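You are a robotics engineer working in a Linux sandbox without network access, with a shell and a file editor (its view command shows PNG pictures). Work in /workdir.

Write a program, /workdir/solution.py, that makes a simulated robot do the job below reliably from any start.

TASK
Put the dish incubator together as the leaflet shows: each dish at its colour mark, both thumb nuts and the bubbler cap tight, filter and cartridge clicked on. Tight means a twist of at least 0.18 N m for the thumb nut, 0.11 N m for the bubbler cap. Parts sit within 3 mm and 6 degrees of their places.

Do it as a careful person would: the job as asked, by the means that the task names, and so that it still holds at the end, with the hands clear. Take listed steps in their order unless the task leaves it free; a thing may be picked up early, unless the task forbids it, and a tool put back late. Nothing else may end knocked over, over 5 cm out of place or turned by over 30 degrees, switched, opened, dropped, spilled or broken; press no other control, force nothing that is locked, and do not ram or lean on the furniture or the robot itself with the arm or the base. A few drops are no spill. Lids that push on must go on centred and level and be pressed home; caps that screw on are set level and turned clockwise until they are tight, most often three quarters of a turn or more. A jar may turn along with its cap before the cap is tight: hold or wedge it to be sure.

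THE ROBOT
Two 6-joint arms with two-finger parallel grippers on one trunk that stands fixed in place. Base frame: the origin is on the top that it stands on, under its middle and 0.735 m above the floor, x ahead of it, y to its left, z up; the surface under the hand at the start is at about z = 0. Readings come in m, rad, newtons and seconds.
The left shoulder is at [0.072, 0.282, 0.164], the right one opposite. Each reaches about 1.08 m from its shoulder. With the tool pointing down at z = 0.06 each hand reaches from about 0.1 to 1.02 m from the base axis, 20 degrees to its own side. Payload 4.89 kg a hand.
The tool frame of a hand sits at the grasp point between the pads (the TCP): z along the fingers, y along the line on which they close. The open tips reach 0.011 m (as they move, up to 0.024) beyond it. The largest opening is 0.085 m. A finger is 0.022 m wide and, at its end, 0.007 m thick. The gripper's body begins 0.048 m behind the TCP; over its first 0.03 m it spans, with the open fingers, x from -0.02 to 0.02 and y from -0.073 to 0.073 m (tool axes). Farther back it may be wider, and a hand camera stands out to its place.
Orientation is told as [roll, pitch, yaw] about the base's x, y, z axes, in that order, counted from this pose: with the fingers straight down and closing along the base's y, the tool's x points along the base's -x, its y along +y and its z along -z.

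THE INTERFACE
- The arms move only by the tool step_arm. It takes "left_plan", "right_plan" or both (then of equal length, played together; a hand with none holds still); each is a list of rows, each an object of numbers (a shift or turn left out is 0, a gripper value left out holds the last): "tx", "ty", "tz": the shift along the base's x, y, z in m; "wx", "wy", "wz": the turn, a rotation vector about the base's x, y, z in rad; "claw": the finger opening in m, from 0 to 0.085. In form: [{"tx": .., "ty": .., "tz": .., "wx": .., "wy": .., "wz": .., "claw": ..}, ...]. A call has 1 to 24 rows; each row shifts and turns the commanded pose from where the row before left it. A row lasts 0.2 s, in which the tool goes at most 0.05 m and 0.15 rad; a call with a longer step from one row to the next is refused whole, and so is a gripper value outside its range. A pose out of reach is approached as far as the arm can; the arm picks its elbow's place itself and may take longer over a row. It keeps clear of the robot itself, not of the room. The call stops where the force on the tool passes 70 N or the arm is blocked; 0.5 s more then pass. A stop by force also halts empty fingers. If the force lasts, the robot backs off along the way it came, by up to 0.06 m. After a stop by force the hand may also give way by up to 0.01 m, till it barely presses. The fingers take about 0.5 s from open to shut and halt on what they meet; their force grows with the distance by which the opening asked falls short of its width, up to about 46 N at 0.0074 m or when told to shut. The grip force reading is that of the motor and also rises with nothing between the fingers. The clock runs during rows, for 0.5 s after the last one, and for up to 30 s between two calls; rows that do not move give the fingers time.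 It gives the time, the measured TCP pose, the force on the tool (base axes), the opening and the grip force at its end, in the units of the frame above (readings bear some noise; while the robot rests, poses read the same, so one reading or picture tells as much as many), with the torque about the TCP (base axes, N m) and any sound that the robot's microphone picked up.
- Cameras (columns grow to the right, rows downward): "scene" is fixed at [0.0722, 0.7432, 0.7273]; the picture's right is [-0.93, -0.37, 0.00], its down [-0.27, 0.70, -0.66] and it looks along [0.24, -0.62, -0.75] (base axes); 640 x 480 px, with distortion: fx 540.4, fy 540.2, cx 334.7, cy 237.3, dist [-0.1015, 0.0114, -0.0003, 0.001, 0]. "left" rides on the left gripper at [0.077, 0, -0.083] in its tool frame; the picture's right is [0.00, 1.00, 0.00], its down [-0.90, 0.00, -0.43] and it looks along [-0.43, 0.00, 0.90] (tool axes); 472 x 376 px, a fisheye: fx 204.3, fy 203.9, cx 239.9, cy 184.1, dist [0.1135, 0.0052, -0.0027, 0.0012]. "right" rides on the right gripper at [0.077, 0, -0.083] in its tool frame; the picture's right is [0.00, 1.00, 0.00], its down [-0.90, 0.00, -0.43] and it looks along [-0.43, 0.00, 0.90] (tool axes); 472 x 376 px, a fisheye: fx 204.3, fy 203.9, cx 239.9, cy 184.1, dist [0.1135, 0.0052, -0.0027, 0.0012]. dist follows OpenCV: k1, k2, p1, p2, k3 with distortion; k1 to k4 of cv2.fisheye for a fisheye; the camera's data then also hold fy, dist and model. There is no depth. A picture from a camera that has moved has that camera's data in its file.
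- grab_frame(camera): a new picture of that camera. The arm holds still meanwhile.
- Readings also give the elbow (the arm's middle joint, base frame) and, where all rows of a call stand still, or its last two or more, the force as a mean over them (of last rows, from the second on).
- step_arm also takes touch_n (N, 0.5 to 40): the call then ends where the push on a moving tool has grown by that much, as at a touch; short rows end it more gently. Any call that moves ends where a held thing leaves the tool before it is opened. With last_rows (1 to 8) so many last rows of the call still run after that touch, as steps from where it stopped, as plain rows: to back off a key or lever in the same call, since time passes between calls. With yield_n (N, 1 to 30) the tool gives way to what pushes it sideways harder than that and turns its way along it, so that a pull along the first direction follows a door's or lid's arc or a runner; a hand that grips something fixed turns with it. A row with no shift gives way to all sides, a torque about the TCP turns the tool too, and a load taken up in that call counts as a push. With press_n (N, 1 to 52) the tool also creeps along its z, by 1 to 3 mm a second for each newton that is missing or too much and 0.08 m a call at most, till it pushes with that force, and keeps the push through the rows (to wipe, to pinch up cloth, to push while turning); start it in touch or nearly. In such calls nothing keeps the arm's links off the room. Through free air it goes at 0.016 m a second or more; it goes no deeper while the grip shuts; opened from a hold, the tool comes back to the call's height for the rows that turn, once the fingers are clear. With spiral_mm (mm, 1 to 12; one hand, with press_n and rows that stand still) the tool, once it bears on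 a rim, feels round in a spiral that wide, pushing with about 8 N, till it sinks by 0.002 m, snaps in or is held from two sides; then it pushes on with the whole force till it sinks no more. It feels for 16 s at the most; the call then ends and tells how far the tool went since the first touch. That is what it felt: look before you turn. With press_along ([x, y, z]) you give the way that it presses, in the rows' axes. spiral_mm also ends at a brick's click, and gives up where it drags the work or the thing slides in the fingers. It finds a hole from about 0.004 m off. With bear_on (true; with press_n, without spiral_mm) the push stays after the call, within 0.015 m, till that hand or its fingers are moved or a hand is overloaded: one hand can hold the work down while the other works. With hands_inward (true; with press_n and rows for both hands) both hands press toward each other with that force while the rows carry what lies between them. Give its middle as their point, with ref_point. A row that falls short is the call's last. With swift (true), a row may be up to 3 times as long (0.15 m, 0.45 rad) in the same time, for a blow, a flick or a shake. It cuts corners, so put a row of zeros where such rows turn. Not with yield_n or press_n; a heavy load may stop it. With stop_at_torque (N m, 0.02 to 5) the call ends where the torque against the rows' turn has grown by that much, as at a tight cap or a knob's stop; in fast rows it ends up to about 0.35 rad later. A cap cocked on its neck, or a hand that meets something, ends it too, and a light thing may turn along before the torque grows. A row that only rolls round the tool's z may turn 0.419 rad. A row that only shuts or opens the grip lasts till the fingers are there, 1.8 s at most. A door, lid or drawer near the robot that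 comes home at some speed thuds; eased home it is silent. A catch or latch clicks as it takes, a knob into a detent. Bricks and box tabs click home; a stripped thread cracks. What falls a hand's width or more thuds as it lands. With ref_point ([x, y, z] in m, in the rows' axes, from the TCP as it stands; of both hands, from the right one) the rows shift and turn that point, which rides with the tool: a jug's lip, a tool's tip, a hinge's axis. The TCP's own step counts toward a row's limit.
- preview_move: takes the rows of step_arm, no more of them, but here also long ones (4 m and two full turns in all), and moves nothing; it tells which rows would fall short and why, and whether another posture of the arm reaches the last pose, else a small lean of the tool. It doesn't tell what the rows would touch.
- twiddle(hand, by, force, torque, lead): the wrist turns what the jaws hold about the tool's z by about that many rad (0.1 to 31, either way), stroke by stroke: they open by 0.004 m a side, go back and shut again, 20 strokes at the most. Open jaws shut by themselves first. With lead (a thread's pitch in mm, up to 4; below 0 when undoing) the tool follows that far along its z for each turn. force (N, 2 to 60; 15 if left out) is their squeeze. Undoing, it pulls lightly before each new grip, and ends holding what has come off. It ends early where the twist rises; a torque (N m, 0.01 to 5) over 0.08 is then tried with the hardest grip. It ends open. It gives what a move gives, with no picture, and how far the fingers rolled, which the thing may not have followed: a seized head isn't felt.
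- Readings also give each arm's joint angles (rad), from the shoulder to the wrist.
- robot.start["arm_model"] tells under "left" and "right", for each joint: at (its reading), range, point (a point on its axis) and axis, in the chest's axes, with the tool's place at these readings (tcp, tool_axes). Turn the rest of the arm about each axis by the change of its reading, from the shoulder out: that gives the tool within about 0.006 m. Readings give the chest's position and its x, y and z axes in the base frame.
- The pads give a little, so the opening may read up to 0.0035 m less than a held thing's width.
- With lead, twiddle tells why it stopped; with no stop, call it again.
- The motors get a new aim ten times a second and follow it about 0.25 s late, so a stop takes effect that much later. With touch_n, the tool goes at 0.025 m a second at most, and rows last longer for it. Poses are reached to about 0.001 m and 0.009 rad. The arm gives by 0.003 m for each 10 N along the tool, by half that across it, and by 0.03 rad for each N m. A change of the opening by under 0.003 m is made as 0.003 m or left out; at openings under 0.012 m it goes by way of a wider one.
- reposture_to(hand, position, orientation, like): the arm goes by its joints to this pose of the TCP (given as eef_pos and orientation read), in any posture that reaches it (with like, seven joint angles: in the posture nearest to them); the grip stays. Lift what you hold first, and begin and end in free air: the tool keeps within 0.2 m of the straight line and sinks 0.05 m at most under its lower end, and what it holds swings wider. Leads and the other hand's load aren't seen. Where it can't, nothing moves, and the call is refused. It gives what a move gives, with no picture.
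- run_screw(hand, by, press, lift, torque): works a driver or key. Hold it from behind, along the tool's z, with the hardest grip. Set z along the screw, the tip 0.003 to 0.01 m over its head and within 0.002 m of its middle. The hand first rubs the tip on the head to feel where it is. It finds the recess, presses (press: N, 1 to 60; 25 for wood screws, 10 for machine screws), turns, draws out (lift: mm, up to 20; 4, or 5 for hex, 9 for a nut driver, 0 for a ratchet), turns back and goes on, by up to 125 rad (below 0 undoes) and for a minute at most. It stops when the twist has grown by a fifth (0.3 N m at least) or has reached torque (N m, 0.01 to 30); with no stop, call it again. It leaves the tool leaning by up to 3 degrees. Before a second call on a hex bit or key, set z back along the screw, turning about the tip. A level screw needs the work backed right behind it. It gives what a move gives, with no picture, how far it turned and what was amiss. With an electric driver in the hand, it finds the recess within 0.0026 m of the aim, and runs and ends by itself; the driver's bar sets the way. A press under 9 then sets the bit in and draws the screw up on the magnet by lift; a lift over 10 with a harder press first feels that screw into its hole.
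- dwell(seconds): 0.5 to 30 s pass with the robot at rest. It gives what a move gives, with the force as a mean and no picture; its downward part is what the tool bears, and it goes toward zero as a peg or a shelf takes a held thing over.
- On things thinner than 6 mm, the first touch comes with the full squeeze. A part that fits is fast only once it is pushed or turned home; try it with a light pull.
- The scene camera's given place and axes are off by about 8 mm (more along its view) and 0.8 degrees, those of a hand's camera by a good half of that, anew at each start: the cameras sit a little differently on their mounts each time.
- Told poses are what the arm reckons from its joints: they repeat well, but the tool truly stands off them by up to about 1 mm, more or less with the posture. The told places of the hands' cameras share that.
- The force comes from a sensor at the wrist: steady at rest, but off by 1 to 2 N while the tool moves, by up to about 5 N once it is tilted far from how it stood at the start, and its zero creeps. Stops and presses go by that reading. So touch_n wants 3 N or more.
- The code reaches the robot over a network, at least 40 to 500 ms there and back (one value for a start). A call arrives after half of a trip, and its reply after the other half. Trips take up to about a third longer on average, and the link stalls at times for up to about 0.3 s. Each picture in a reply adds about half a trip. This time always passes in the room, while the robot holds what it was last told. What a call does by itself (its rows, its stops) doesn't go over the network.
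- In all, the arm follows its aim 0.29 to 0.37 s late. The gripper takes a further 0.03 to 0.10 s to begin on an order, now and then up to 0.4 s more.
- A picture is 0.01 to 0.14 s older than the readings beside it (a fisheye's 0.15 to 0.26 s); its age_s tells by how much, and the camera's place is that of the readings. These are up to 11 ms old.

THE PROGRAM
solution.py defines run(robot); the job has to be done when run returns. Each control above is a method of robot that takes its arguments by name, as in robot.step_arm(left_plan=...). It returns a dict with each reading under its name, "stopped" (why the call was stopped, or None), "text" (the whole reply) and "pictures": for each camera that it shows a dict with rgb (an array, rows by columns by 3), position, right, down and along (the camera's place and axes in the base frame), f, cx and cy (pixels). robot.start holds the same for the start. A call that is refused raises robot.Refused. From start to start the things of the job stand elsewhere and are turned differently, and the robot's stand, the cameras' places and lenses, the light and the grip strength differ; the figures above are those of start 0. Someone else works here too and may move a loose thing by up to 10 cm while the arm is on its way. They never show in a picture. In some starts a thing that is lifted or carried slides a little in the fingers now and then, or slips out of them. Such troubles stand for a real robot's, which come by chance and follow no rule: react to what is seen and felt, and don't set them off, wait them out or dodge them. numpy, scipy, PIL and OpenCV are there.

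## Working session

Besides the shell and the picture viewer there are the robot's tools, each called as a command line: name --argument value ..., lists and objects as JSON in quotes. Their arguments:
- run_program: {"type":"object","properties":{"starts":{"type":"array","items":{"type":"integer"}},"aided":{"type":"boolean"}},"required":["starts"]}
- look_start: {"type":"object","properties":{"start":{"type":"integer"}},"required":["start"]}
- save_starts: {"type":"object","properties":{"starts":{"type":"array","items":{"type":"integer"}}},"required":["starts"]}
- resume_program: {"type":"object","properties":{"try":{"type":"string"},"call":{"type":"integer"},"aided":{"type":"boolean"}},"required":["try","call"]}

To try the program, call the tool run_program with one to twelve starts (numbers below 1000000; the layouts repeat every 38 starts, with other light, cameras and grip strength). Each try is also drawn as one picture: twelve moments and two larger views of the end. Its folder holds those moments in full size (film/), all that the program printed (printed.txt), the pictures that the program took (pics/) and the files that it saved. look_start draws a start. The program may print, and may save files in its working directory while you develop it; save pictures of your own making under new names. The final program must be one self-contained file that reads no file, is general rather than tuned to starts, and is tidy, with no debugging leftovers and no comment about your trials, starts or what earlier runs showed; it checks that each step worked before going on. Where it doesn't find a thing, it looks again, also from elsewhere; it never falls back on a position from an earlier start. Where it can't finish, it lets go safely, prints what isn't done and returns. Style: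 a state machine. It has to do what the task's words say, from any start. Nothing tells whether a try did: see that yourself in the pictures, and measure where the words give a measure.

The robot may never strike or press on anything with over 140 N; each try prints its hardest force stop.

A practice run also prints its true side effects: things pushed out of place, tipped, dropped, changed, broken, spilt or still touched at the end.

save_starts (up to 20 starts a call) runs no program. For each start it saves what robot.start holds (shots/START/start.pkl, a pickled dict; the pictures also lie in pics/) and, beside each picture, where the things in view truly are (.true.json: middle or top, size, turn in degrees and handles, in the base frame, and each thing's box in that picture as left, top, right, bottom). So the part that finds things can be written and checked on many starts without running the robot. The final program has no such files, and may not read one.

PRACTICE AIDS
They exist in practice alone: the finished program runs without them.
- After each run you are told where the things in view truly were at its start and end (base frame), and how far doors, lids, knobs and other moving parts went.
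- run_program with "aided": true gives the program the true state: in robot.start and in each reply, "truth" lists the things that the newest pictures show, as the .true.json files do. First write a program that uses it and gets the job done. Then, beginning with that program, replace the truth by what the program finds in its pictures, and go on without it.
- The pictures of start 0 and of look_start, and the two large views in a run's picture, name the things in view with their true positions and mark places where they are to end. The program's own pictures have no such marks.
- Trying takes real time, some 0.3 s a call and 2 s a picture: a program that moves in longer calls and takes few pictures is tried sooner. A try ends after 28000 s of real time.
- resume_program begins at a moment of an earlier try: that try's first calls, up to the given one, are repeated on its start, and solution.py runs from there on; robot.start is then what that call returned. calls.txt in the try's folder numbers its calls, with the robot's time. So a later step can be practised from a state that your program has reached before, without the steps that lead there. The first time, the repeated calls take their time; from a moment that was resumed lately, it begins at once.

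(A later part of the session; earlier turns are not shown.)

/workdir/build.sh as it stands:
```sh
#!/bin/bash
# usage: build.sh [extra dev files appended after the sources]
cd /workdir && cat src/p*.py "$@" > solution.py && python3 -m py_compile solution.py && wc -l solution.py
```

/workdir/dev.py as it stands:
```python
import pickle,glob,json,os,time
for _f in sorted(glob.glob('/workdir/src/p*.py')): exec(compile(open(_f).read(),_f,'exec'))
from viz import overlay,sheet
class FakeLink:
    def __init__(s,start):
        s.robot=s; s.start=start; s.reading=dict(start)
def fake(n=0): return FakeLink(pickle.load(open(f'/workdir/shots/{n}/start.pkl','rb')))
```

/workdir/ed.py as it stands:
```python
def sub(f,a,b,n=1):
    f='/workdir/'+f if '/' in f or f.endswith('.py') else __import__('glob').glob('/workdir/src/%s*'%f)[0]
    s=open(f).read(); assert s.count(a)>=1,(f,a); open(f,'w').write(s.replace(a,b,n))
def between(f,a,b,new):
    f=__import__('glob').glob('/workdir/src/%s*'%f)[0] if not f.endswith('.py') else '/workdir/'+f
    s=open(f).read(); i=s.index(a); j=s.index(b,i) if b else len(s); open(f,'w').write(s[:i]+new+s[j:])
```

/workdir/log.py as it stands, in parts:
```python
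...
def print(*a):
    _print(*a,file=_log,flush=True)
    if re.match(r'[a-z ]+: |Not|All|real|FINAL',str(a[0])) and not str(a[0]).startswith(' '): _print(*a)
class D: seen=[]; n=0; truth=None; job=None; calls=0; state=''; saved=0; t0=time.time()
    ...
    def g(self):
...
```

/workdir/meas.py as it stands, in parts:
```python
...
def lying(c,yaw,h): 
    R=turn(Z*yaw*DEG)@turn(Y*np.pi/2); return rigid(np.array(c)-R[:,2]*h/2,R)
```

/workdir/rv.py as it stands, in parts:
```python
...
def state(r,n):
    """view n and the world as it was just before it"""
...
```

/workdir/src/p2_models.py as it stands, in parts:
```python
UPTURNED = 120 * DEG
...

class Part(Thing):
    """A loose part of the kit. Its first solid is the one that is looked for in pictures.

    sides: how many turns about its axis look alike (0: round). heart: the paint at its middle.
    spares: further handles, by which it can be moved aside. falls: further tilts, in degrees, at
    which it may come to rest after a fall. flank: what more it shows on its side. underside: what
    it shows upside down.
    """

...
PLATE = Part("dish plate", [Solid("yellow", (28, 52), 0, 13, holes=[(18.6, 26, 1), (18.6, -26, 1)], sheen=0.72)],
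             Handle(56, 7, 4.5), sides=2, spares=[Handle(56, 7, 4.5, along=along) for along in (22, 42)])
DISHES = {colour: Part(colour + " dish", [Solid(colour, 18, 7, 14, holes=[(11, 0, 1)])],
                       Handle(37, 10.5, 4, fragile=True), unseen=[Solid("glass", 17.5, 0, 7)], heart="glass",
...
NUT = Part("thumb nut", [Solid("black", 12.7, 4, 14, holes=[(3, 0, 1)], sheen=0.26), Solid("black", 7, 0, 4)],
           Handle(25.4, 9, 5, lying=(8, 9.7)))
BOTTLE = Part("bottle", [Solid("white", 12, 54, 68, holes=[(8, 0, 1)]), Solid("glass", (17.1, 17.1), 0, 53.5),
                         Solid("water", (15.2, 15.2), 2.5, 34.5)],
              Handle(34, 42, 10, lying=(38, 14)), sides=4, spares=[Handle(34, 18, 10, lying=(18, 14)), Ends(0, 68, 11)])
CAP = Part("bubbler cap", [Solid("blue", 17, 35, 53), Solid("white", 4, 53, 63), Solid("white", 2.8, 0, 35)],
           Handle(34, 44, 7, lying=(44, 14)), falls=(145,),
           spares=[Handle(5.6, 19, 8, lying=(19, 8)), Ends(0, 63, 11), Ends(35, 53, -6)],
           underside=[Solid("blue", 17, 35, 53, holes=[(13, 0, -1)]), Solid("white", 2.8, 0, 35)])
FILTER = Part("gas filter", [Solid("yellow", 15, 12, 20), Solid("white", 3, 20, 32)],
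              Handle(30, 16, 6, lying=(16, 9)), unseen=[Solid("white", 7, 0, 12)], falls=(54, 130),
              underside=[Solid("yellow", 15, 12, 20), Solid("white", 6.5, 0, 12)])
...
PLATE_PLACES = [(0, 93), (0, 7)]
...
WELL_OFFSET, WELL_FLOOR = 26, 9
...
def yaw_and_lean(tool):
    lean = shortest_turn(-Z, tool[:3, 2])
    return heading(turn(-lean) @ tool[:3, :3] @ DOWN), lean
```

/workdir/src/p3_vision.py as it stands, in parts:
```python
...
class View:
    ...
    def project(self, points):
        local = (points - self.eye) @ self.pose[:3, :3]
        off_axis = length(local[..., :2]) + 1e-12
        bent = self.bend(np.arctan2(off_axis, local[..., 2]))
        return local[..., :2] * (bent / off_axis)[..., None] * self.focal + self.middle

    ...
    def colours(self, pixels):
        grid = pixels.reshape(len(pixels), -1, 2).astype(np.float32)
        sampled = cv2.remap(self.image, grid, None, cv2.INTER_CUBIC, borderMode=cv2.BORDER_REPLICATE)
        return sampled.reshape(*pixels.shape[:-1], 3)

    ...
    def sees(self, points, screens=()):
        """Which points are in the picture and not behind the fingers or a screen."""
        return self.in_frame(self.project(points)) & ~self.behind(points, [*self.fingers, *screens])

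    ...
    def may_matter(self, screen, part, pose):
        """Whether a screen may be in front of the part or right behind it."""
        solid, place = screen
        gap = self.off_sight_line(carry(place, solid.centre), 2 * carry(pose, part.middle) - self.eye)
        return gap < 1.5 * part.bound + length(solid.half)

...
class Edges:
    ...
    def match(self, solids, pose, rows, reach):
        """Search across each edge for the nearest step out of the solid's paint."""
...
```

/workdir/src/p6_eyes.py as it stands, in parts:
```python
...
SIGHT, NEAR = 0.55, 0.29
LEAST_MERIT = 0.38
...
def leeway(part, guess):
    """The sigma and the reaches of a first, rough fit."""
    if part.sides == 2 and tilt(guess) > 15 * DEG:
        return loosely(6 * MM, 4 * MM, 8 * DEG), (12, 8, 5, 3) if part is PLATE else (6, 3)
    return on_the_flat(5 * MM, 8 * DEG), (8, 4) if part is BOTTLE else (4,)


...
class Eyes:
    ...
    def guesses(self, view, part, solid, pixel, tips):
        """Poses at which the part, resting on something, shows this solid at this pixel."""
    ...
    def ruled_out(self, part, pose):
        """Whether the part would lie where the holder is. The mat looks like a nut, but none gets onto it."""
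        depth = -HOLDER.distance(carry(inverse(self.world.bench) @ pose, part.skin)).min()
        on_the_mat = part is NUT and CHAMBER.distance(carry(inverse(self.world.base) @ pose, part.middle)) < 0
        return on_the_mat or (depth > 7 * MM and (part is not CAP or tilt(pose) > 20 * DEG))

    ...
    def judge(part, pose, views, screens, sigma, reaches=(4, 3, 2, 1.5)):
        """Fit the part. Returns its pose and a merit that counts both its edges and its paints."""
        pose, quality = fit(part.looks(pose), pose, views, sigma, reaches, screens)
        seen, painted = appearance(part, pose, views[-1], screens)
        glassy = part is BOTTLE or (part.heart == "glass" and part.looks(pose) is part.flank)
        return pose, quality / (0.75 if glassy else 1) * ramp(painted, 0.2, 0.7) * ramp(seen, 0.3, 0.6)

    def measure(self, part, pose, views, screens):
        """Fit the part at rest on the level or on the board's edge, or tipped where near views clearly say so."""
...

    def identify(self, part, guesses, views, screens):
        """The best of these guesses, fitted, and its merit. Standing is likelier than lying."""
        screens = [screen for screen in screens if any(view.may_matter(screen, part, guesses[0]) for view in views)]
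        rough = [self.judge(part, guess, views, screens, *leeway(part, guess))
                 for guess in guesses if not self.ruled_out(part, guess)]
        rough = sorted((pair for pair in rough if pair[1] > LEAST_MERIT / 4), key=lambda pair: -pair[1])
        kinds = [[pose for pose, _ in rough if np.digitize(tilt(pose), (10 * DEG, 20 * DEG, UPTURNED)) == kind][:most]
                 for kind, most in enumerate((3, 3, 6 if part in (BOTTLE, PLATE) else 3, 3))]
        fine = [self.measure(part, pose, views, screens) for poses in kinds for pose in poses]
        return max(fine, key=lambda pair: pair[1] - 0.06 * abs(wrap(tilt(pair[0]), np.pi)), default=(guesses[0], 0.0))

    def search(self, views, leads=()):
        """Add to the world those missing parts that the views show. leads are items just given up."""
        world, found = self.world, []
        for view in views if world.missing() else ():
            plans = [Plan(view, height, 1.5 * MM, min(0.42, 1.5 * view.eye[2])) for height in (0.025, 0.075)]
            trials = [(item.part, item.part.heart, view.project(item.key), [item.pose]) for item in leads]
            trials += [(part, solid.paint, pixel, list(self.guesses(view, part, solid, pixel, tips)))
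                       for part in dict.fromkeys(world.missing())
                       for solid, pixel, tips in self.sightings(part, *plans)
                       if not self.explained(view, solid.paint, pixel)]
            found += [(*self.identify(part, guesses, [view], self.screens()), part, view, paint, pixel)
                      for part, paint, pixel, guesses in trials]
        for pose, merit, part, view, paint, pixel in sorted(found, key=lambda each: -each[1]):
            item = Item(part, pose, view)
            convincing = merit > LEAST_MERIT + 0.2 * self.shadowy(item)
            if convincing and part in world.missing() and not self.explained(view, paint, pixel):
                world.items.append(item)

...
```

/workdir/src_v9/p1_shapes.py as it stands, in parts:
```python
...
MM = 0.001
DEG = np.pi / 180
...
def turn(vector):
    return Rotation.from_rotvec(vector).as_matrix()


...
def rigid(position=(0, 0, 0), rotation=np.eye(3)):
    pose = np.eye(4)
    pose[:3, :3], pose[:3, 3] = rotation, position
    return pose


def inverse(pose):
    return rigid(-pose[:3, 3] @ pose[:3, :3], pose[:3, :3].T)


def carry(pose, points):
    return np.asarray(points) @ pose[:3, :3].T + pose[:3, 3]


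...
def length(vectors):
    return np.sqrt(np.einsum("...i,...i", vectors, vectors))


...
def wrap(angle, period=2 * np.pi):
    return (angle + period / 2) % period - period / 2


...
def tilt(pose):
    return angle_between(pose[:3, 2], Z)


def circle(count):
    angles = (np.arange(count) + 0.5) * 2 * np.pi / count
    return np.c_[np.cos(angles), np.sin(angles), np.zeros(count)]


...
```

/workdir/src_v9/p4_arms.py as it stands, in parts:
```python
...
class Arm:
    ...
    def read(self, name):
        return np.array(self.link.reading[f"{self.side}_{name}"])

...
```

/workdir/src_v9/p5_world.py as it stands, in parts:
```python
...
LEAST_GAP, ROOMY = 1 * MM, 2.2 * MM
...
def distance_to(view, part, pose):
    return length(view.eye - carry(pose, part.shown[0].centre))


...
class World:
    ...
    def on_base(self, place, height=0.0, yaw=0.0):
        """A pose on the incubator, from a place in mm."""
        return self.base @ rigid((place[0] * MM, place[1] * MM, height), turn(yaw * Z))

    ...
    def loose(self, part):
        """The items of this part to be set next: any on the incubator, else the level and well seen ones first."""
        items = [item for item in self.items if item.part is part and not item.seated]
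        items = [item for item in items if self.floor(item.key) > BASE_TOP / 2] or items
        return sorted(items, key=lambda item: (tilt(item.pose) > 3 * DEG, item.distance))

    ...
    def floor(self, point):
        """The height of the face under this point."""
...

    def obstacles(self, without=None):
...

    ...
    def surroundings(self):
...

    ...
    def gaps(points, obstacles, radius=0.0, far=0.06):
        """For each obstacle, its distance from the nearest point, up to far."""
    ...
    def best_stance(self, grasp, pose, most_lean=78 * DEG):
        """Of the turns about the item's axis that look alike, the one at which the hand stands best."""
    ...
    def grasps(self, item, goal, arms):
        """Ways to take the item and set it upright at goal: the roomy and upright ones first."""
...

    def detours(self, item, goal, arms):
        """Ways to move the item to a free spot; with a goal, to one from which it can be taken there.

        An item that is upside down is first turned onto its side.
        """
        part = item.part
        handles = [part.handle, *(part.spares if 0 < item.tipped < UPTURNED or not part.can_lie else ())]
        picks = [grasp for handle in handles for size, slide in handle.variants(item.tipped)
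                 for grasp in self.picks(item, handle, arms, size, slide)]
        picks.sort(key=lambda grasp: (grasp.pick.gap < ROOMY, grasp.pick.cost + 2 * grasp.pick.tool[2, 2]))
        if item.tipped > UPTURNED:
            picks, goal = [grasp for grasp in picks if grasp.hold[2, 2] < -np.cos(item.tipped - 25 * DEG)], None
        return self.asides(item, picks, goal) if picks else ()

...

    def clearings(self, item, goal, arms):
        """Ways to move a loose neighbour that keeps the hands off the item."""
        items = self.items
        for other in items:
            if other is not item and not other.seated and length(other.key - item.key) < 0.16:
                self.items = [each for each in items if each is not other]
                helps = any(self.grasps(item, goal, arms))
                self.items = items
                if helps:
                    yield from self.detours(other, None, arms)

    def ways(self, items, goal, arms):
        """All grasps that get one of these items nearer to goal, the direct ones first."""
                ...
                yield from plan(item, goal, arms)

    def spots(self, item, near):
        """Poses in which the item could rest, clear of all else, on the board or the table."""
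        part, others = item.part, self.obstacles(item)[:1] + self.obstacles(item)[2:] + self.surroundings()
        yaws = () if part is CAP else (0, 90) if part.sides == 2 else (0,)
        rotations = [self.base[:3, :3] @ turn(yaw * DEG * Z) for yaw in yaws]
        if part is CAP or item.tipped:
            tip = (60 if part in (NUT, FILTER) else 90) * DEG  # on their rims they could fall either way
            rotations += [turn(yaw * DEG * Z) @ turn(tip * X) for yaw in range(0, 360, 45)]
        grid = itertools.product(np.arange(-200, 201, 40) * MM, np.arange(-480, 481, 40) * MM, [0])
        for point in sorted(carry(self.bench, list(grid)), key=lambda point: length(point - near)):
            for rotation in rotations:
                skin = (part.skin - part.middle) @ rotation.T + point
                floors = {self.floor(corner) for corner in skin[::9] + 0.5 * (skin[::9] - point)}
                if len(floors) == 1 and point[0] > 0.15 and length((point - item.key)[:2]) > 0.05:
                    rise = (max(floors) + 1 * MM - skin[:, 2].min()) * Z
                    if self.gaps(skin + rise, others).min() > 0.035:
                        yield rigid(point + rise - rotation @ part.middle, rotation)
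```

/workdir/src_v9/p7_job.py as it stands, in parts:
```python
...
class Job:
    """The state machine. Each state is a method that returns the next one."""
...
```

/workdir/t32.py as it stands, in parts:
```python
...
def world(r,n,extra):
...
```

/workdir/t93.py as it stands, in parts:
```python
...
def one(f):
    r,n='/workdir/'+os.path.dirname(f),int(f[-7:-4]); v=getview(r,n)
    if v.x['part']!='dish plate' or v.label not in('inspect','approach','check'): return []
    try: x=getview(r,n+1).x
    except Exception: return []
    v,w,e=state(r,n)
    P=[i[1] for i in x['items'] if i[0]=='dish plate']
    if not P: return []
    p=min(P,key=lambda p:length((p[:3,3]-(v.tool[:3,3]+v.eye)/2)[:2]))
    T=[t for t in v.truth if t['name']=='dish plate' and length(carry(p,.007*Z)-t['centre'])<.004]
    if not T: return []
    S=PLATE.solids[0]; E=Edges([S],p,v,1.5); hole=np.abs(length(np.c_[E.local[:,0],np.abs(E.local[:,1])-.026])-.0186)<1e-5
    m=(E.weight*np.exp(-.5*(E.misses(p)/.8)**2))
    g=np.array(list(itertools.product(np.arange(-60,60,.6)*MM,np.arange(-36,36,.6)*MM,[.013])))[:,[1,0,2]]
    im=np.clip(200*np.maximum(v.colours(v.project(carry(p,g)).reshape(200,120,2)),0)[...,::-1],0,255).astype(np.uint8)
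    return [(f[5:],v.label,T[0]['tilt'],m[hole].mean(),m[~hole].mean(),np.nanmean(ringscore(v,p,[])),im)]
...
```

View /workdir/view/a.png

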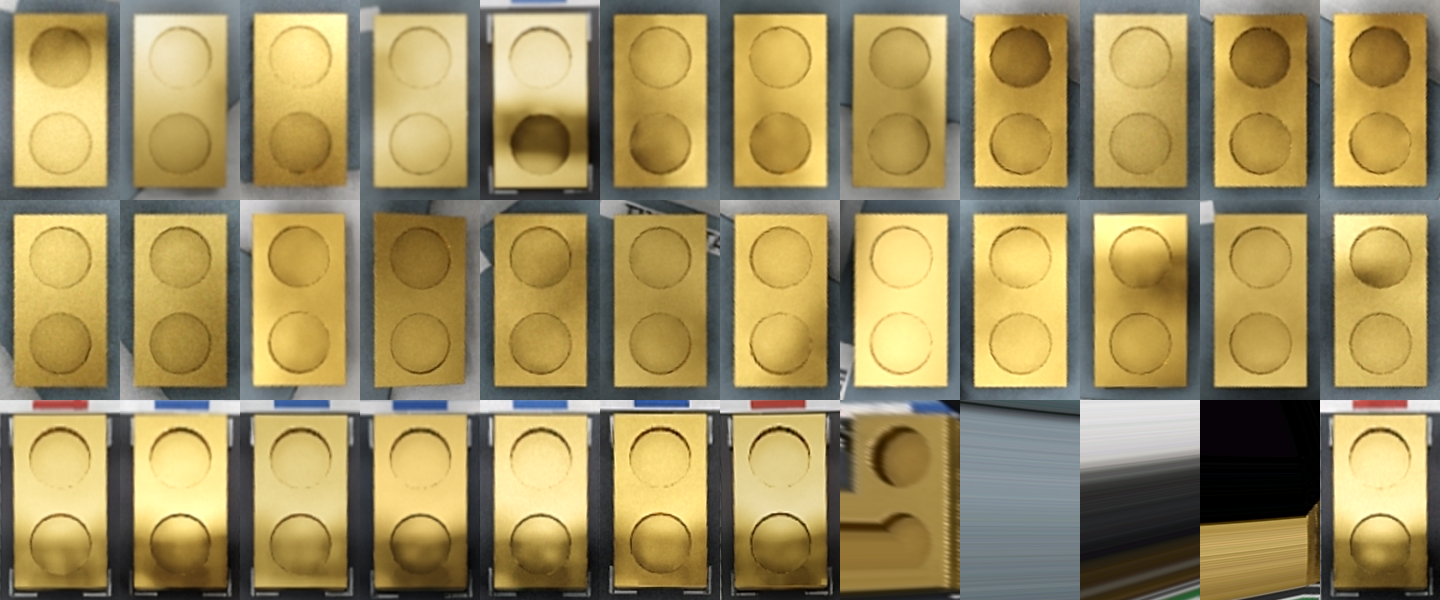

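```bash
cd /workdir && export OMP_NUM_THREADS=1 && python3 - <<'E'
from ed import *
sub('t93.py',"    if not T: return []","    if not T or length(p[:3,3]-v.eye)>.3 or not v.sees(carry(p,[(0,.026,.014),(0,-.026,.014)])).all(): return []")
E
python3 t93.py 2>/dev/null
```

```text
385
('048_start217/v013.pkl', 'inspect', 180) 0.100 0.812 0.004
('048_start217/v016.pkl', 'check', 180) 0.080 0.715 0.010
('048_start217/v018.pkl', 'approach', 180) 0.083 0.503 0.023
('043_start173/v011.pkl', 'inspect', 0) 0.513 0.768 0.096
('034_start161/v014.pkl', 'inspect', 7) 0.364 0.534 0.096
('038_start160/v010.pkl', 'inspect', 0) 0.422 0.704 0.107
('034_start161/v010.pkl', 'inspect', 0) 0.414 0.615 0.109
('047_start206/v014.pkl', 'inspect', 0) 0.406 0.659 0.111
('032_start129/v014.pkl', 'inspect', 0) 0.450 0.732 0.115
('048_start216/v010.pkl', 'inspect', 0) 0.516 0.786 0.119
('034_start165/v014.pkl', 'inspect', 6) 0.477 0.634 0.121
('047_start190/v019.pkl', 'check', 3) 0.214 0.429 0.123
('032_start116/v010.pkl', 'inspect', 0) 0.372 0.717 0.123
('034_start166/v014.pkl', 'inspect', 0) 0.423 0.815 0.123
('034_start186/v015.pkl', 'approach', 0) 0.316 0.514 0.124
('043_start189/v014.pkl', 'inspect', 0) 0.419 0.542 0.125
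('034_start164/v014.pkl', 'inspect', 0) 0.396 0.602 0.127
('047_start190/v018.pkl', 'check', 3) 0.224 0.368 0.129
('038_start169/v014.pkl', 'inspect', 0) 0.373 0.764 0.129
('043_start183/v010.pkl', 'inspect', 0) 0.394 0.727 0.129
('048_start208/v014.pkl', 'inspect', 0) 0.304 0.666 0.130
('038_start224/v015.pkl', 'inspect', 0) 0.436 0.612 0.131
('038_start169/v012.pkl', 'inspect', 0) 0.389 0.694 0.131
('038_start169/v010.pkl', 'inspect', 0) 0.454 0.790 0.131
[12.9 20.2 28.  54.9] [20.7 28.  37.3 40.4 47.1]
```

View /workdir/view/a.png

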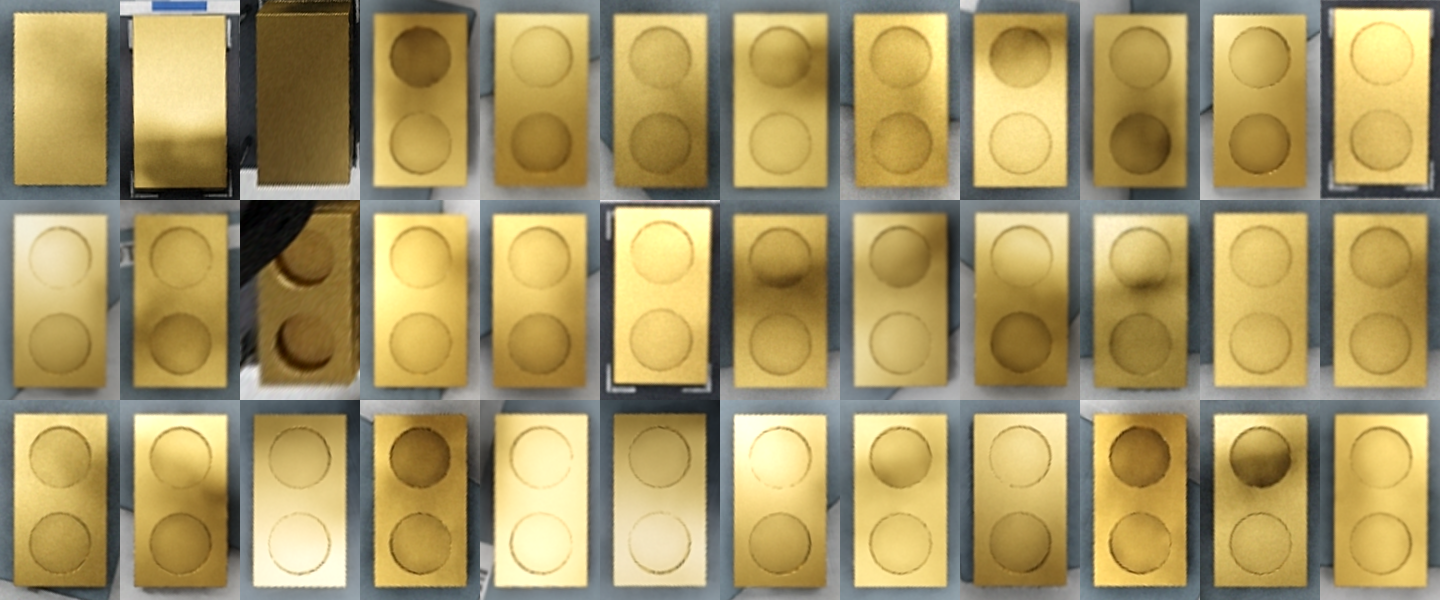

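```bash
cd /workdir && python3 - <<'E'
import glob,re
n=0
for f in sorted(glob.glob('runs/03[0248]*/log.txt')+glob.glob('runs/04[3678]*/log.txt')):
    L=open(f).read().split('\n'); n+=1
    for i,l in enumerate(L):
        m=re.match(r'([a-z ]+): .*(left the tool|slipped out)',l)
        if m and not l.startswith(' '):
            nx=[re.search(r'tilt \S+',k).group(0) for k in L[i:i+40] if k.startswith('approach') and m.group(1) in k and 'tilt' in k][:3]
            print(f[5:-8],m.group(1),nx)
print(n)
E
```

```text
030_start135 green dish ['tilt 0/0']
030_start137 dish plate ['tilt 0/0']
030_start138 cartridge ['tilt 0/0']
030_start139 cover ['tilt 0/0']
030_start140 bubbler cap ['tilt 145/145', 'tilt 90/90']
032_start108 cartridge ['tilt 90/90']
032_start122 dish plate ['tilt 0/0', 'tilt 0/0']
032_start122 yellow dish ['tilt 0/0']
032_start122 thumb nut ['tilt 0/0']
032_start143 dish plate ['tilt 0/30', 'tilt 0/30', 'tilt 0/30']
032_start149 cover ['tilt 0/0']
032_start149 cartridge ['tilt 90/90']
034_start152 cover ['tilt 0/0']
034_start155 bottle ['tilt 0/0']
038_start160 bubbler cap ['tilt 90/90']
038_start162 dish plate ['tilt 0/0', 'tilt 0/0']
038_start163 dish plate ['tilt 0/0', 'tilt 0/0']
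043_start172 cartridge ['tilt 90/90']
043_start182 yellow dish ['tilt 29/28', 'tilt 0/0']
043_start183 cover ['tilt 0/0']
043_start185 blue dish ['tilt 175/180', 'tilt 175/180', 'tilt 175/180']
046_start190 dish plate ['tilt 0/0', 'tilt 0/0']
046_start196 thumb nut ['tilt 0/0', 'tilt 0/0']
047_start190 yellow dish ['tilt 0/0']
047_start203 red dish ['tilt 0/0']
047_start205 dish plate ['tilt 0/0']
048_start207 cartridge ['tilt 0/0']
048_start216 blue dish ['tilt 0/0']
048_start217 dish plate ['tilt 0/180', 'tilt 0/0']
048_start217 blue dish ['tilt 0/0']
96
```

```bash
cd /workdir && export OMP_NUM_THREADS=1 && rm -rf src_v10 && cp -r src src_v10 && python3 - <<'E'
from ed import *
sub('p2','''class Part(Thing):''','''class Tail(Handle):
    """The end of a plate that lies upside down, taken aslant so that it can be tipped over its other end."""

    def hold(self, lean=0.0, tipped=0.0, slide=0.0):
        return super().hold(-abs(lean), tipped, slide)

    def variants(self, tipped):
        return [(129 * DEG, 0), (136 * DEG, 0)]


class Part(Thing):''')
sub('p2','''DISHES = {colour''','''PLATE_TAIL, PLATE_FLIP = Tail(56, 6.5, 4.5, along=42), rigid(13 * MM * Z, turn(np.pi * Y))
DISHES = {colour''')
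sub('p5','''        picks = [grasp for handle in handles for size''','''        if part is PLATE and item.tipped > UPTURNED:
            handles = [PLATE_TAIL]
        picks = [grasp for handle in handles for size''')
between('p5','    def spots(',None,'''    def spots(self, item, near):
        """Poses in which the item could be left, clear of all else, on the board or the table.

        What could fall either way from its rim is left leaning, so that it settles upright.
        """
        part, others = item.part, self.obstacles(item)[:1] + self.obstacles(item)[2:] + self.surroundings()
        yaws = () if part is CAP or item.tipped > UPTURNED else (0, 90) if part.sides == 2 else (0,)
        rotations, body = [self.base[:3, :3] @ turn(yaw * DEG * Z) for yaw in yaws], part.skin
        if part is CAP or item.tipped:
            tip = turn({NUT: 60, FILTER: 60, PLATE: 75}.get(part, 90) * DEG * X)
            rotations += [turn(yaw * DEG * Z) @ tip for yaw in range(0, 360, 45)]
            if part is PLATE:
                edge = body[:, 1].min() * Y
                body = np.vstack([body, (body - edge) @ tip + edge])
        grid = itertools.product(np.arange(-200, 201, 40) * MM, np.arange(-480, 481, 40) * MM, [0])
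        for point in sorted(carry(self.bench, list(grid)), key=lambda point: length(point - near)):
            for rotation in rotations:
                skin = (body - part.middle) @ rotation.T + point
                floors = {self.floor(corner) for corner in skin[::9] + 0.5 * (skin[::9] - point)}
                if len(floors) == 1 and point[0] > 0.15 and length((point - item.key)[:2]) > 0.05:
                    rise = (max(floors) + 1 * MM - skin[:, 2].min()) * Z
                    if self.gaps(skin + rise, others).min() > 0.035:
                        yield rigid(point + rise - rotation @ part.middle, rotation)
''')
between('p6','    def identify(','    def search(','''    def best_fit(self, part, guesses, views, screens):
        """The best of these guesses, fitted, and its merit. Standing is likelier than lying."""
        rough = [self.judge(part, guess, views, screens, *leeway(part, guess))
                 for guess in guesses if not self.ruled_out(part, guess)]
        rough = sorted((pair for pair in rough if pair[1] > LEAST_MERIT / 4), key=lambda pair: -pair[1])
        kinds = [[pose for pose, _ in rough if np.digitize(tilt(pose), (10 * DEG, 20 * DEG, UPTURNED)) == kind][:most]
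                 for kind, most in enumerate((3, 3, 6 if part in (BOTTLE, PLATE) else 3, 3))]
        fine = [self.measure(part, pose, views, screens) for poses in kinds for pose in poses]
        return max(fine, key=lambda pair: pair[1] - 0.06 * abs(wrap(tilt(pair[0]), np.pi)), default=(guesses[0], 0.0))

    @staticmethod
    def blank(pose, views, screens, otherwise):
        """Whether the top of a plate lacks the dark rims of its wells, in the newest view that shows it from near."""
        spokes = circle(36)[:, None] * np.arange(12, 25, 0.5)[:, None]
        points = carry(pose, np.vstack([spokes + (0, side * WELL_OFFSET, 13) for side in (-1, 1)]) * MM)
        for view in reversed(views):
            clear = view.sees(points.reshape(-1, 3), screens).reshape(len(points), -1).all(1)
            if distance_to(view, PLATE, pose) < NEAR and clear.mean() > 0.5:
                shade = cv2.blur(view.colours(view.project(points[clear]))[..., :2].mean(-1), (1, 3))
                dips = (np.minimum(shade[:, :-8], shade[:, 8:]) - shade[:, 4:-4]).max(1) / shade.mean(1)
                return np.percentile(dips, 75) < 0.05
        return otherwise

    def identify(self, part, guesses, views, screens):
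        """The part's pose and its merit. A plate that may have fallen is fitted upright, and then told by its wells."""
        screens = [screen for screen in screens if any(view.may_matter(screen, part, guesses[0]) for view in views)]
        if part is not PLATE or part not in self.world.upset:
            return self.best_fit(part, guesses, views, screens)
        upright = [guess @ PLATE_FLIP if tilt(guess) > UPTURNED else guess for guess in guesses]
        pose, merit = self.best_fit(part, upright, views, screens)
        return pose @ PLATE_FLIP if self.blank(pose, views, screens, tilt(guesses[0]) > UPTURNED) else pose, merit

''')
E
cat > t94.py <<'E'
from rv import *
import sys
from multiprocessing import Pool
def one(k):
    rng=np.random.default_rng(k); d=sorted(glob.glob('runs/04[678]*'))[k%36][5:]
    v,w,e=state(d,10); it=w.loose(PLATE)[0]; a=it.key; goal=w.on_base(PLATE_PLACES[0],0,90*DEG)
    for _ in range(500):
        p=a+rng.uniform()*(goal[:3,3]-a)+rng.normal(0,.04,3); p[2]=w.floor(p); pose=rigid(p,turn(rng.uniform(0,6)*Z))@PLATE_FLIP
        if w.gaps(carry(pose,PLATE.skin),w.obstacles(it)+w.surroundings()).min()>-.0005: break
    it.pose=pose; t=time.time(); g=next(w.ways([it],goal,w.arms),None)
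    return '%s at %s %.1fs '%(d,carry(inverse(w.base),p)/MM,time.time()-t)+('NONE' if g is None else '%s lean %.0f/%.0f gap %.1f/%.1f z %.0f'%(g.arm.side,*(length(yaw_and_lean(p.tool)[1])/DEG for p in (g.pick,g.place)),g.pick.gap/MM,g.place.gap/MM,g.place.tool[2,3]/MM))
print('\n'.join(Pool(2).map(one,range(36),1)))
E
time python3 t94.py
```

```text
046_start181 at [-37.1 292.5 -40. ] 1.1s left lean 51/54 gap 5.0/10.0 z 98
046_start184 at [-73.9 199.6 -40. ] 1.5s right lean 44/61 gap 5.6/10.0 z 104
046_start187 at [-24.8 203.6 -40. ] 0.0s NONE
046_start190 at [-140.6  225.8  -48. ] 0.0s NONE
046_start191 at [ 65.1 107.1  -0.1] 0.9s right lean 44/61 gap 10.0/10.0 z 104
046_start192 at [-52.1 133.   -0.1] 0.5s right lean 44/61 gap 4.4/10.0 z 104
046_start193 at [ -0.1 204.8 -40. ] 0.1s NONE
046_start194 at [ -3.2 197.6 -40. ] 0.1s NONE
046_start195 at [54.5 55.4 -0.1] 1.2s right lean 44/61 gap 5.9/10.0 z 104
046_start196 at [ -0.2 217.6 -40. ] 0.2s NONE
046_start197 at [ -8.6 372.2 -40. ] 0.1s left lean 44/61 gap 10.0/10.0 z 104
046_start198 at [ 10.2 268.  -40. ] 0.2s left lean 44/61 gap 5.6/10.0 z 104
047_start190 at [ 12.2 208.9 -40. ] 0.0s NONE
047_start199 at [  9.9 110.4  -0.1] 0.1s NONE
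047_start200 at [-17.8 207.8 -40. ] 0.0s NONE
047_start201 at [ 10.3 305.2 -40. ] 1.1s left lean 51/54 gap 5.0/10.0 z 98
047_start202 at [ -2.5 194.2 -40. ] 0.0s NONE
047_start203 at [-11.3 126.7  -0.1] 0.2s right lean 44/61 gap 10.0/10.0 z 104
047_start204 at [-27.2 358.9 -40. ] 0.0s NONE
047_start205 at [ 14.7 251.5 -40. ] 0.0s NONE
047_start206 at [  0.  106.1  -0.1] 3.6s right lean 44/61 gap 10.0/10.0 z 96
047_start219 at [ -3.7 291.3 -40. ] 1.8s left lean 44/61 gap 4.2/10.0 z 96
047_start235 at [-61.9 207.3 -40. ] 0.0s NONE
047_start262 at [-51.4 212.4 -40. ] 0.4s right lean 44/61 gap 5.6/10.0 z 104
048_start207 at [-30.8 107.3  -0.1] 1.4s right lean 44/61 gap 10.0/10.0 z 104
048_start208 at [ -9.2 193.1 -40. ] 0.0s NONE
048_start209 at [  8.5 200.7 -40. ] 0.0s NONE
048_start210 at [-55.6 208.9 -40. ] 0.5s left lean 44/61 gap 5.6/10.0 z 96
048_start211 at [-6.7 96.8 -0.1] 1.1s right lean 44/61 gap 5.6/10.0 z 104
048_start212 at [138.5 -31.  -40. ] 0.2s right lean 44/61 gap 5.6/10.0 z 104
048_start213 at [ 20.4 229.9 -40. ] 0.1s NONE
048_start214 at [  9.1 126.   -0.1] 0.0s NONE
048_start215 at [-20.7 196.2 -40. ] 0.0s NONE
048_start216 at [-56.6 200.4 -40. ] 0.0s NONE
048_start217 at [-45.  464.4 -48. ] 0.2s left lean 51/54 gap 5.0/10.0 z 98
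048_start219 at [ 20. 308. -40.] 0.0s NONE
real	0m9.002s
user	0m16.304s
sys	0m0.095s
```

```bash
cd /workdir && export OMP_NUM_THREADS=1 && python3 - <<'E'
from ed import *
between('p5','    def detours(','    def clearings(','''    def lifts(self, item, handles, arms):
        """The grasps by which the item can be lifted at these handles: the roomy and upright ones first."""
        picks = [grasp for handle in handles for size, slide in handle.variants(item.tipped)
                 for grasp in self.picks(item, handle, arms, size, slide)]
        return sorted(picks, key=lambda grasp: (grasp.pick.gap < ROOMY, grasp.pick.cost + 2 * grasp.pick.tool[2, 2]))

    def detours(self, item, goal, arms):
        """Ways to move the item to a free spot; with a goal, to one from which it can be taken there.

        What lies upside down is first turned onto its side. A plate is tipped over, where there is room for that.
        """
        part = item.part
        spares = part.spares if 0 < item.tipped < UPTURNED or not part.can_lie else ()
        picks = self.lifts(item, [part.handle, *spares], arms)
        if item.tipped > UPTURNED and part is PLATE:
            yield from self.asides(item, self.lifts(item, [PLATE_TAIL], arms), None)
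        elif item.tipped > UPTURNED:
            picks, goal = [grasp for grasp in picks if grasp.hold[2, 2] < -np.cos(item.tipped - 25 * DEG)], None
        yield from self.asides(item, picks, goal)

    def leads_on(self, item, spot, goal):
        """Whether there is a roomy grasp that takes the item from this spot toward goal."""
        lies, item.pose = item.pose, spot
        upturned = item.tipped > UPTURNED
        onward = self.lifts(item, [PLATE_TAIL], self.arms) if upturned else self.grasps(item, goal, self.arms)
        roomy = any(grasp.pick.gap > ROOMY for grasp in onward)
        item.pose = lies
        return roomy

    def asides(self, item, picks, goal):
        """The best of these grasps that are within reach, each time with a free spot as the place."""
        near = item.key if goal is None else (item.key + goal[:3, 3]) / 2
        for spot in itertools.islice(self.spots(item, near, picks[0].handle), 120) if picks else ():
            for grasp in [grasp for grasp in picks if grasp.in_reach][:8]:
                grasp.place, grasp.aside = self.best_stance(grasp, spot, 62 * DEG), True
                if grasp.place:
                    if goal is None or self.leads_on(item, spot, goal):
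                        yield grasp
                    break

''')
sub('p5','def spots(self, item, near):','def spots(self, item, near, handle):')
between('p5','''            tip = turn({NUT''','''        grid = itertools''','''            tip = turn((75 if handle is PLATE_TAIL else {NUT: 60, FILTER: 60, PLATE: 180}.get(part, 90)) * DEG * X)
            rotations += [turn(yaw * DEG * Z) @ tip for yaw in range(0, 360, 45)]
            if handle is PLATE_TAIL:
                edge = body[:, 1].min() * Y
                body = np.vstack([body, (body - edge) @ tip + edge])
''')
sub('t94.py',"g.place.tool[2,3]/MM))","g.place.tool[2,3]/MM))+nxt(w,it,g,goal)")
sub('t94.py',"def one(k):","""def nxt(w,it,g,goal):
    if g is None or g.handle is PLATE_TAIL: return ''
    it.pose=g.place.tool@g.hold; g=next(w.ways([it],goal,w.arms),None)
    return ' -> '+str(g and g.handle is PLATE_TAIL)
def one(k):""")
E
time python3 t94.py
```

```text
046_start181 at [-37.1 292.5 -40. ] 2.6s left lean 51/54 gap 5.0/10.0 z 98
046_start184 at [-73.9 199.6 -40. ] 7.7s right lean 44/61 gap 5.6/10.0 z 104
046_start187 at [-24.8 203.6 -40. ] 5.5s left lean 0/0 gap 10.0/10.0 z 35 -> True
046_start190 at [-140.6  225.8  -48. ] 2.3s left lean 30/30 gap 3.0/10.0 z 30 -> True
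046_start191 at [ 65.1 107.1  -0.1] 8.8s right lean 44/61 gap 10.0/10.0 z 104
046_start192 at [-52.1 133.   -0.1] 6.6s right lean 44/61 gap 4.4/10.0 z 104
046_start193 at [ -0.1 204.8 -40. ] 4.4s left lean 0/0 gap 10.0/10.0 z 35 -> True
046_start194 at [ -3.2 197.6 -40. ] 5.8s left lean 0/0 gap 9.4/10.0 z 35 -> True
046_start195 at [54.5 55.4 -0.1] 9.1s right lean 44/61 gap 5.9/10.0 z 104
046_start196 at [ -0.2 217.6 -40. ] 4.6s left lean 0/0 gap 10.0/10.0 z 35 -> True
046_start197 at [ -8.6 372.2 -40. ] 1.6s left lean 44/61 gap 10.0/10.0 z 104
046_start198 at [ 10.2 268.  -40. ] 4.2s left lean 44/61 gap 5.6/10.0 z 104
047_start190 at [ 12.2 208.9 -40. ] 4.5s right lean 0/0 gap 10.0/10.0 z 35 -> True
047_start199 at [  9.9 110.4  -0.1] 4.5s left lean 0/0 gap 10.0/10.0 z 35 -> True
047_start200 at [-17.8 207.8 -40. ] 6.6s right lean 0/0 gap 10.0/6.9 z 27 -> True
047_start201 at [ 10.3 305.2 -40. ] 2.6s left lean 51/54 gap 5.0/10.0 z 98
047_start202 at [ -2.5 194.2 -40. ] 5.3s left lean 0/0 gap 10.0/10.0 z 35 -> True
047_start203 at [-11.3 126.7  -0.1] 6.4s right lean 44/61 gap 10.0/10.0 z 104
047_start204 at [-27.2 358.9 -40. ] 2.8s right lean 0/0 gap 10.0/10.0 z 35 -> True
047_start205 at [ 14.7 251.5 -40. ] 4.8s left lean 0/0 gap 10.0/10.0 z 35 -> True
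047_start206 at [  0.  106.1  -0.1] 10.9s right lean 44/61 gap 10.0/10.0 z 96
047_start219 at [ -3.7 291.3 -40. ] 4.3s left lean 44/61 gap 4.2/10.0 z 96
047_start235 at [-61.9 207.3 -40. ] 1.8s right lean 0/0 gap 10.0/10.0 z 35 -> True
047_start262 at [-51.4 212.4 -40. ] 6.9s right lean 44/61 gap 5.6/10.0 z 104
048_start207 at [-30.8 107.3  -0.1] 10.2s right lean 44/61 gap 10.0/10.0 z 104
048_start208 at [ -9.2 193.1 -40. ] 4.8s right lean 0/0 gap 10.0/10.0 z 35 -> True
048_start209 at [  8.5 200.7 -40. ] 4.0s right lean 0/0 gap 10.0/10.0 z 35 -> True
048_start210 at [-55.6 208.9 -40. ] 5.8s left lean 44/61 gap 5.6/10.0 z 96
048_start211 at [-6.7 96.8 -0.1] 5.2s right lean 44/61 gap 5.6/10.0 z 104
048_start212 at [138.5 -31.  -40. ] 5.3s right lean 44/61 gap 5.6/10.0 z 104
048_start213 at [ 20.4 229.9 -40. ] 4.2s left lean 0/0 gap 10.0/10.0 z 27 -> True
048_start214 at [  9.1 126.   -0.1] 6.7s left lean 0/0 gap 10.0/10.0 z 27 -> True
048_start215 at [-20.7 196.2 -40. ] 3.5s right lean 0/0 gap 10.0/10.0 z 35 -> True
048_start216 at [-56.6 200.4 -40. ] 5.2s right lean 0/0 gap 10.0/10.0 z 35 -> True
048_start217 at [-45.  464.4 -48. ] 0.7s left lean 51/54 gap 5.0/10.0 z 98
048_start219 at [ 20. 308. -40.] 5.0s right lean 0/0 gap 10.0/10.0 z 35 -> True
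real	2m27.142s
user	4m34.062s
sys	0m0.108s
```

```bash
cd /workdir && cat mkresume.py; cat resume.py | cut -c1-200; ls runs/048_start217/s*.pkl | head; sed -n 45,60p runs/048_start217/calls.txt | cut -c1-150
```

```text
"""mkresume.py RUN CALL -> resume.py (dev): makes survey load the state saved at that call"""
import sys,glob,base64
d=glob.glob('/workdir/runs/%s*'%sys.argv[1])[0]; b=base64.b64encode(open(d+'/s%03d.pkl'%int(sys.argv[2]),'rb').read())
open('/workdir/resume.py','w').write('''
import base64
_S=pickle.loads(base64.b64decode(%r))
def _survey(j):
    w=j.world; S=_S; D.job=j; D.calls=S['calls']; D.n=S['n']; w.base,w.bench,w.leaflet_shift,j.eyes.marks=S['base'],S['bench'],S['shift'],S['marks']
    for a,(e,wh) in zip(j.arms,S['cams']):
        a.camera.error,a.camera.white=e,wh
        if a.side==S['arm']: j.arm=a
    for name,pose,seated in S['items']:
        it=Item({p.name:p for p in KIT}[name],pose); it.seated=seated; w.items.append(it)
    j.steps=leaflet_steps(S['marks'])
    for s,(i,done,turns) in zip(j.steps,S['steps']): s.item=None if i is None else w.items[i]; s.done=done; s.turns=turns
    return j.choose
Job.survey=_survey
_run2=run
def run(robot):
    if 'arm_model' not in robot.start: robot.start['arm_model']=_S['model']
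    _run2(robot)
'''%b)

import base64
_S=pickle.loads(base64.b64decode(b'gASV1hIAAAAAAAB9lCiMBWNhbGxzlEtejAFulEsUjARiYXNllIwWbnVtcHkuX2NvcmUubXVsdGlhcnJheZSMDF9yZWNvbnN0cnVjdJSTlIwFbnVtcHmUjAduZGFycmF5lJOUSwCFlEMBYpSHlFKUKEsBSwRLBIaUaAeMB
def _survey(j):
    w=j.world; S=_S; D.job=j; D.calls=S['calls']; D.n=S['n']; w.base,w.bench,w.leaflet_shift,j.eyes.marks=S['base'],S['bench'],S['shift'],S['marks']
    for a,(e,wh) in zip(j.arms,S['cams']):
        a.camera.error,a.camera.white=e,wh
        if a.side==S['arm']: j.arm=a
    for name,pose,seated in S['items']:
        it=Item({p.name:p for p in KIT}[name],pose); it.seated=seated; w.items.append(it)
    j.steps=leaflet_steps(S['marks'])
    for s,(i,done,turns) in zip(j.steps,S['steps']): s.item=None if i is None else w.items[i]; s.done=done; s.turns=turns
    return j.choose
Job.survey=_survey
_run2=run
def run(robot):
    if 'arm_model' not in robot.start: robot.start['arm_model']=_S['model']
    _run2(robot)
runs/048_start217/s031.pkl
runs/048_start217/s052.pkl
runs/048_start217/s078.pkl
runs/048_start217/s100.pkl
runs/048_start217/s184.pkl
runs/048_start217/s196.pkl
runs/048_start217/s278.pkl
runs/048_start217/s289.pkl
runs/048_start217/s371.pkl
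runs/048_start217/s382.pkl
45 99.6 s step_arm
46 99.9 s grab_frame
47 101.5 s step_arm
48 104.8 s step_arm
49 106.7 s step_arm
50 107.1 s preview_move
51 110.2 s step_arm
52 112.0 s step_arm
53 112.4 s preview_move
54 117.3 s step_arm
55 117.6 s preview_move
56 121.3 s step_arm
57 121.5 s grab_frame
58 124.4 s preview_move
59 126.9 s step_arm
60 127.2 s grab_frame
```

```bash
cd /workdir && cat upto.py; python3 - <<'E'
from ed import *
between('p6','''        pose, merit = self.judge(item.part, item.pose, [view], self.screens(item), sigma)''',None,'''        screens = self.screens(item)
        pose, merit = self.judge(item.part, item.pose, [view], screens, sigma)
        upturned = item.part is PLATE and PLATE in self.world.upset and self.blank(pose, [view], screens, False)
        if merit <= least_merit or upturned:
            return False
        item.pose = pose
        return True
''')
E
python3 mkresume.py 048_start217 52
cat > stop3.py <<'E'
_ch=Job.choose
def _choose(j):
    if j.steps[2].done: return j.finish
    return _ch(j)
Job.choose=_choose
E
./build.sh log.py resume.py stop3.py
```

```text
_ch=Job.choose
def _choose(self):
    if self.steps[2].done: return self.finish
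    return _ch(self)
Job.choose=_choose
2397 solution.py
```

resume_program --try "048_start217" --call 52 --aided true

```text
start 217: the program ran to its end; ended at 407 s after 135 calls; force stops 0; side effects: none; picture: runs/049_start217/film.png
truly, at the start (base frame, m): dish plate middle [0.416, 0.117, 0.015], turned -3.0 degrees; dish plate middle [0.221, 0.381, 0.015], turned 105.0 degrees; blue culture dish middle [0.261, -0.274, 0.015], turned 36.0 degrees; red culture dish middle [0.334, -0.157, 0.015], turned -83.0 degrees; green culture dish middle [0.343, -0.221, 0.015], turned -83.0 degrees; yellow culture dish middle [0.27, -0.165, 0.015], turned -83.0 degrees; chamber cover middle [0.419, 0.374, 0.037], turned 56.0 degrees; humidifier bottle middle [0.493, 0.001, 0.042], turned -82.0 degrees; thumb nut middle [0.305, -0.328, 0.015], turned 18.0 degrees; thumb nut middle [0.382, -0.297, 0.015], turned 137.0 degrees; bubbler cap middle [0.435, -0.298, 0.025], turned 167.0 degrees; gas filter middle [0.401, -0.224, 0.024], turned -54.0 degrees; carbon cartridge middle [0.439, -0.168, 0.021], turned -77.0 degrees; incubator leaflet middle [0.617, 0.071, 0.133], turned -83.0 degrees; incubator kit board middle [0.35, 0.037, 0.023], turned -83.0 degrees
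truly, at the end (base frame, m): dish plate middle [0.267, 0.122, 0.055], turned 97.0 degrees; dish plate middle [0.277, 0.036, 0.055], turned 98.0 degrees; blue culture dish middle [0.294, 0.125, 0.064], turned 145.0 degrees; red culture dish middle [0.334, -0.157, 0.015], turned -83.0 degrees; green culture dish middle [0.343, -0.221, 0.015], turned -83.0 degrees; yellow culture dish middle [0.27, -0.165, 0.015], turned -83.0 degrees; chamber cover middle [0.419, 0.374, 0.037], turned 56.0 degrees; humidifier bottle middle [0.493, 0.001, 0.042], turned -82.0 degrees; thumb nut middle [0.305, -0.328, 0.015], turned 18.0 degrees; thumb nut middle [0.382, -0.297, 0.015], turned 137.0 degrees; bubbler cap middle [0.432, -0.315, 0.025], turned -102.0 degrees; gas filter middle [0.401, -0.224, 0.024], turned -54.0 degrees; carbon cartridge middle [0.436, -0.169, 0.021], turned -164.0 degrees
dish plate: the right hand did not get where it was sent: stopped in row 4 (right hand): the held thing left the tool; the commanded pose is now the measured one
dish plate: it is no longer where it was seen
Not done: red dish, green dish, yellow dish, cover, thumb nut, thumb nut, bottle, bubbler cap, gas filter, cartridge
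real 574 s, calls 187, pictures 34
```

```bash
cd /workdir && cut -c1-190 runs/049_start217/log.txt | head -60
```

```text
seek     dish plate  c56 v12 t117 r178 cpu2.8 
inspect  dish plate  c61 v13 t129 r198 cpu2.4 
plan     dish plate  c63 v14 t129 r203 cpu0.3 left lean 0/0 gap 8.0/8.1 aside False
approach dish plate  c67 v14 t139 r217 cpu4.5 err[-0.2  0.1 -0.5] tilt 0/0 yaw 1
grip     dish plate  c70 v15 t150 r235 cpu0.0 w 56.0
deliver  dish plate  c73 v15 t155 r250 cpu0.2 hold err[-0.2  0.3 -0.3] tilt 0/1 yaw 0 base[-0.9 -0.8]
     feel True [0.6 0.5 0.2] F [-0.3  0.  -0.9]
seat     dish plate  c78 v16 t167 r274 cpu0.0 
     settle dish plate m 0.58 d[ 0.7 -0.3 -0. ] a0.1 err[ 0.3 -0.4 -0.5] tilt 0/0 yaw -0 base[-1.1 -0.6]
check    dish plate  c79 v16 t167 r275 cpu0.1 
inspect  dish plate  c83 v17 t171 r287 cpu5.4 
plan     dish plate  c87 v18 t187 r315 cpu6.5 right lean 44/61 gap 5.6/10.0 aside True
approach dish plate  c91 v18 t195 r331 cpu4.2 err[-0.4 -0.4 -0.5] tilt 180/180 yaw 0
grip     dish plate  c94 v19 t206 r349 cpu0.0 w 56.0
     . step_arm ['stopped in row 4 (right hand): the held thing left the tool'] z 175.7
     follow miss [ 32.9 -40.1  37. ] at [296.1 246.9 175.7] 8.14759355405913 t: 207.9 ; left_eef_pos: [0.33, 0.22, 0.62] ; left_orientation: [0.0, 0.005, 0.0] ; left_contact_force: [0.8, 0.6
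put_aside dish plate  c96 v19 t208 r356 cpu0.1 
dish plate: the right hand did not get where it was sent: stopped in row 4 (right hand): the held thing left the tool; the commanded pose is now the measured one
recover  dish plate  c97 v19 t210 r359 cpu0.0 
seek     dish plate  c103 v19 t221 r380 cpu2.7 
inspect  dish plate  c106 v20 t227 r392 cpu4.8 
plan     dish plate  c110 v21 t242 r420 cpu5.8 right lean 44/61 gap 5.6/10.0 aside True
approach dish plate  c114 v21 t250 r437 cpu5.0 err[-0.9 -0.7 -0.5] tilt 180/180 yaw 0
grip     dish plate  c117 v22 t262 r456 cpu0.0 w 56.0
put_aside dish plate  c124 v22 t282 r505 cpu0.1 
inspect  dish plate  c131 v22 t297 r529 cpu2.7 
dish plate: it is no longer where it was seen
recover  dish plate  c131 v23 t297 r529 cpu0.0 
seek     dish plate  c140 v23 t311 r554 cpu3.0 
inspect  dish plate  c143 v26 t317 r566 cpu2.7 
plan     dish plate  c147 v27 t325 r578 cpu0.2 right lean 0/0 gap 8.0/6.4 aside False
approach dish plate  c151 v27 t333 r593 cpu4.9 err[-0.5 -0.1 -0.5] tilt 0/0 yaw 0
grip     dish plate  c154 v28 t344 r612 cpu0.0 w 56.0
deliver  dish plate  c157 v28 t348 r624 cpu0.4 hold err[ 0.1 -0.4 -0.6] tilt 0/1 yaw -0 base[-1.2 -0.7]
     feel True [ 0.1 -0.1 -0.2] F [-0.2 -0.2 -1.1]
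seat     dish plate  c162 v29 t360 r649 cpu0.0 
     settle dish plate m 0.40 d[-0.3 -0.1 -0. ] a0.6 err[-0.3  0.3 -0.5] tilt 0/0 yaw 0 base[-0.9 -0.5]
check    dish plate  c163 v29 t360 r650 cpu0.1 
inspect  blue dish   c167 v30 t366 r663 cpu3.3 
plan     blue dish   c169 v31 t366 r672 cpu1.3 right lean 0/0 gap 9.8/5.8 aside False
approach blue dish   c173 v31 t376 r680 cpu0.2 err[-1.2 -0.  -0. ] tilt 0/0 yaw 0
grip     blue dish   c176 v32 t383 r691 cpu0.0 w 36.7
     settle dish plate m 0.52 d[ 0.2 -0.1 -0. ] a0.5 err[ 0.4 -1.  -0.5] tilt 0/0 yaw 0 base[-0.3 -1. ]
deliver  blue dish   c179 v32 t389 r708 cpu0.4 hold err[ 0.1 -0.6  0.6] tilt 0/1 yaw 0 base[-0.3 -1. ]
     feel True [ 0.4 -0.2  1. ] F [-0.6  0.   1.4]
seat     blue dish   c184 v33 t401 r733 cpu0.0 
     settle blue dish m 0.72 d[ 0.1 -0.2 -0. ] a0.0 err[-0.7 -1.1  0. ] tilt 0/0 yaw 0 base[-0.5 -1. ]
check    blue dish   c185 v33 t401 r734 cpu0.1 
Not done: red dish, green dish, yellow dish, cover, thumb nut, thumb nut, bottle, bubbler cap, gas filter, cartridge
finish   blue dish   c187 v34 t407 r742 cpu0.1 
real 574 s, calls 187, pictures 34
```

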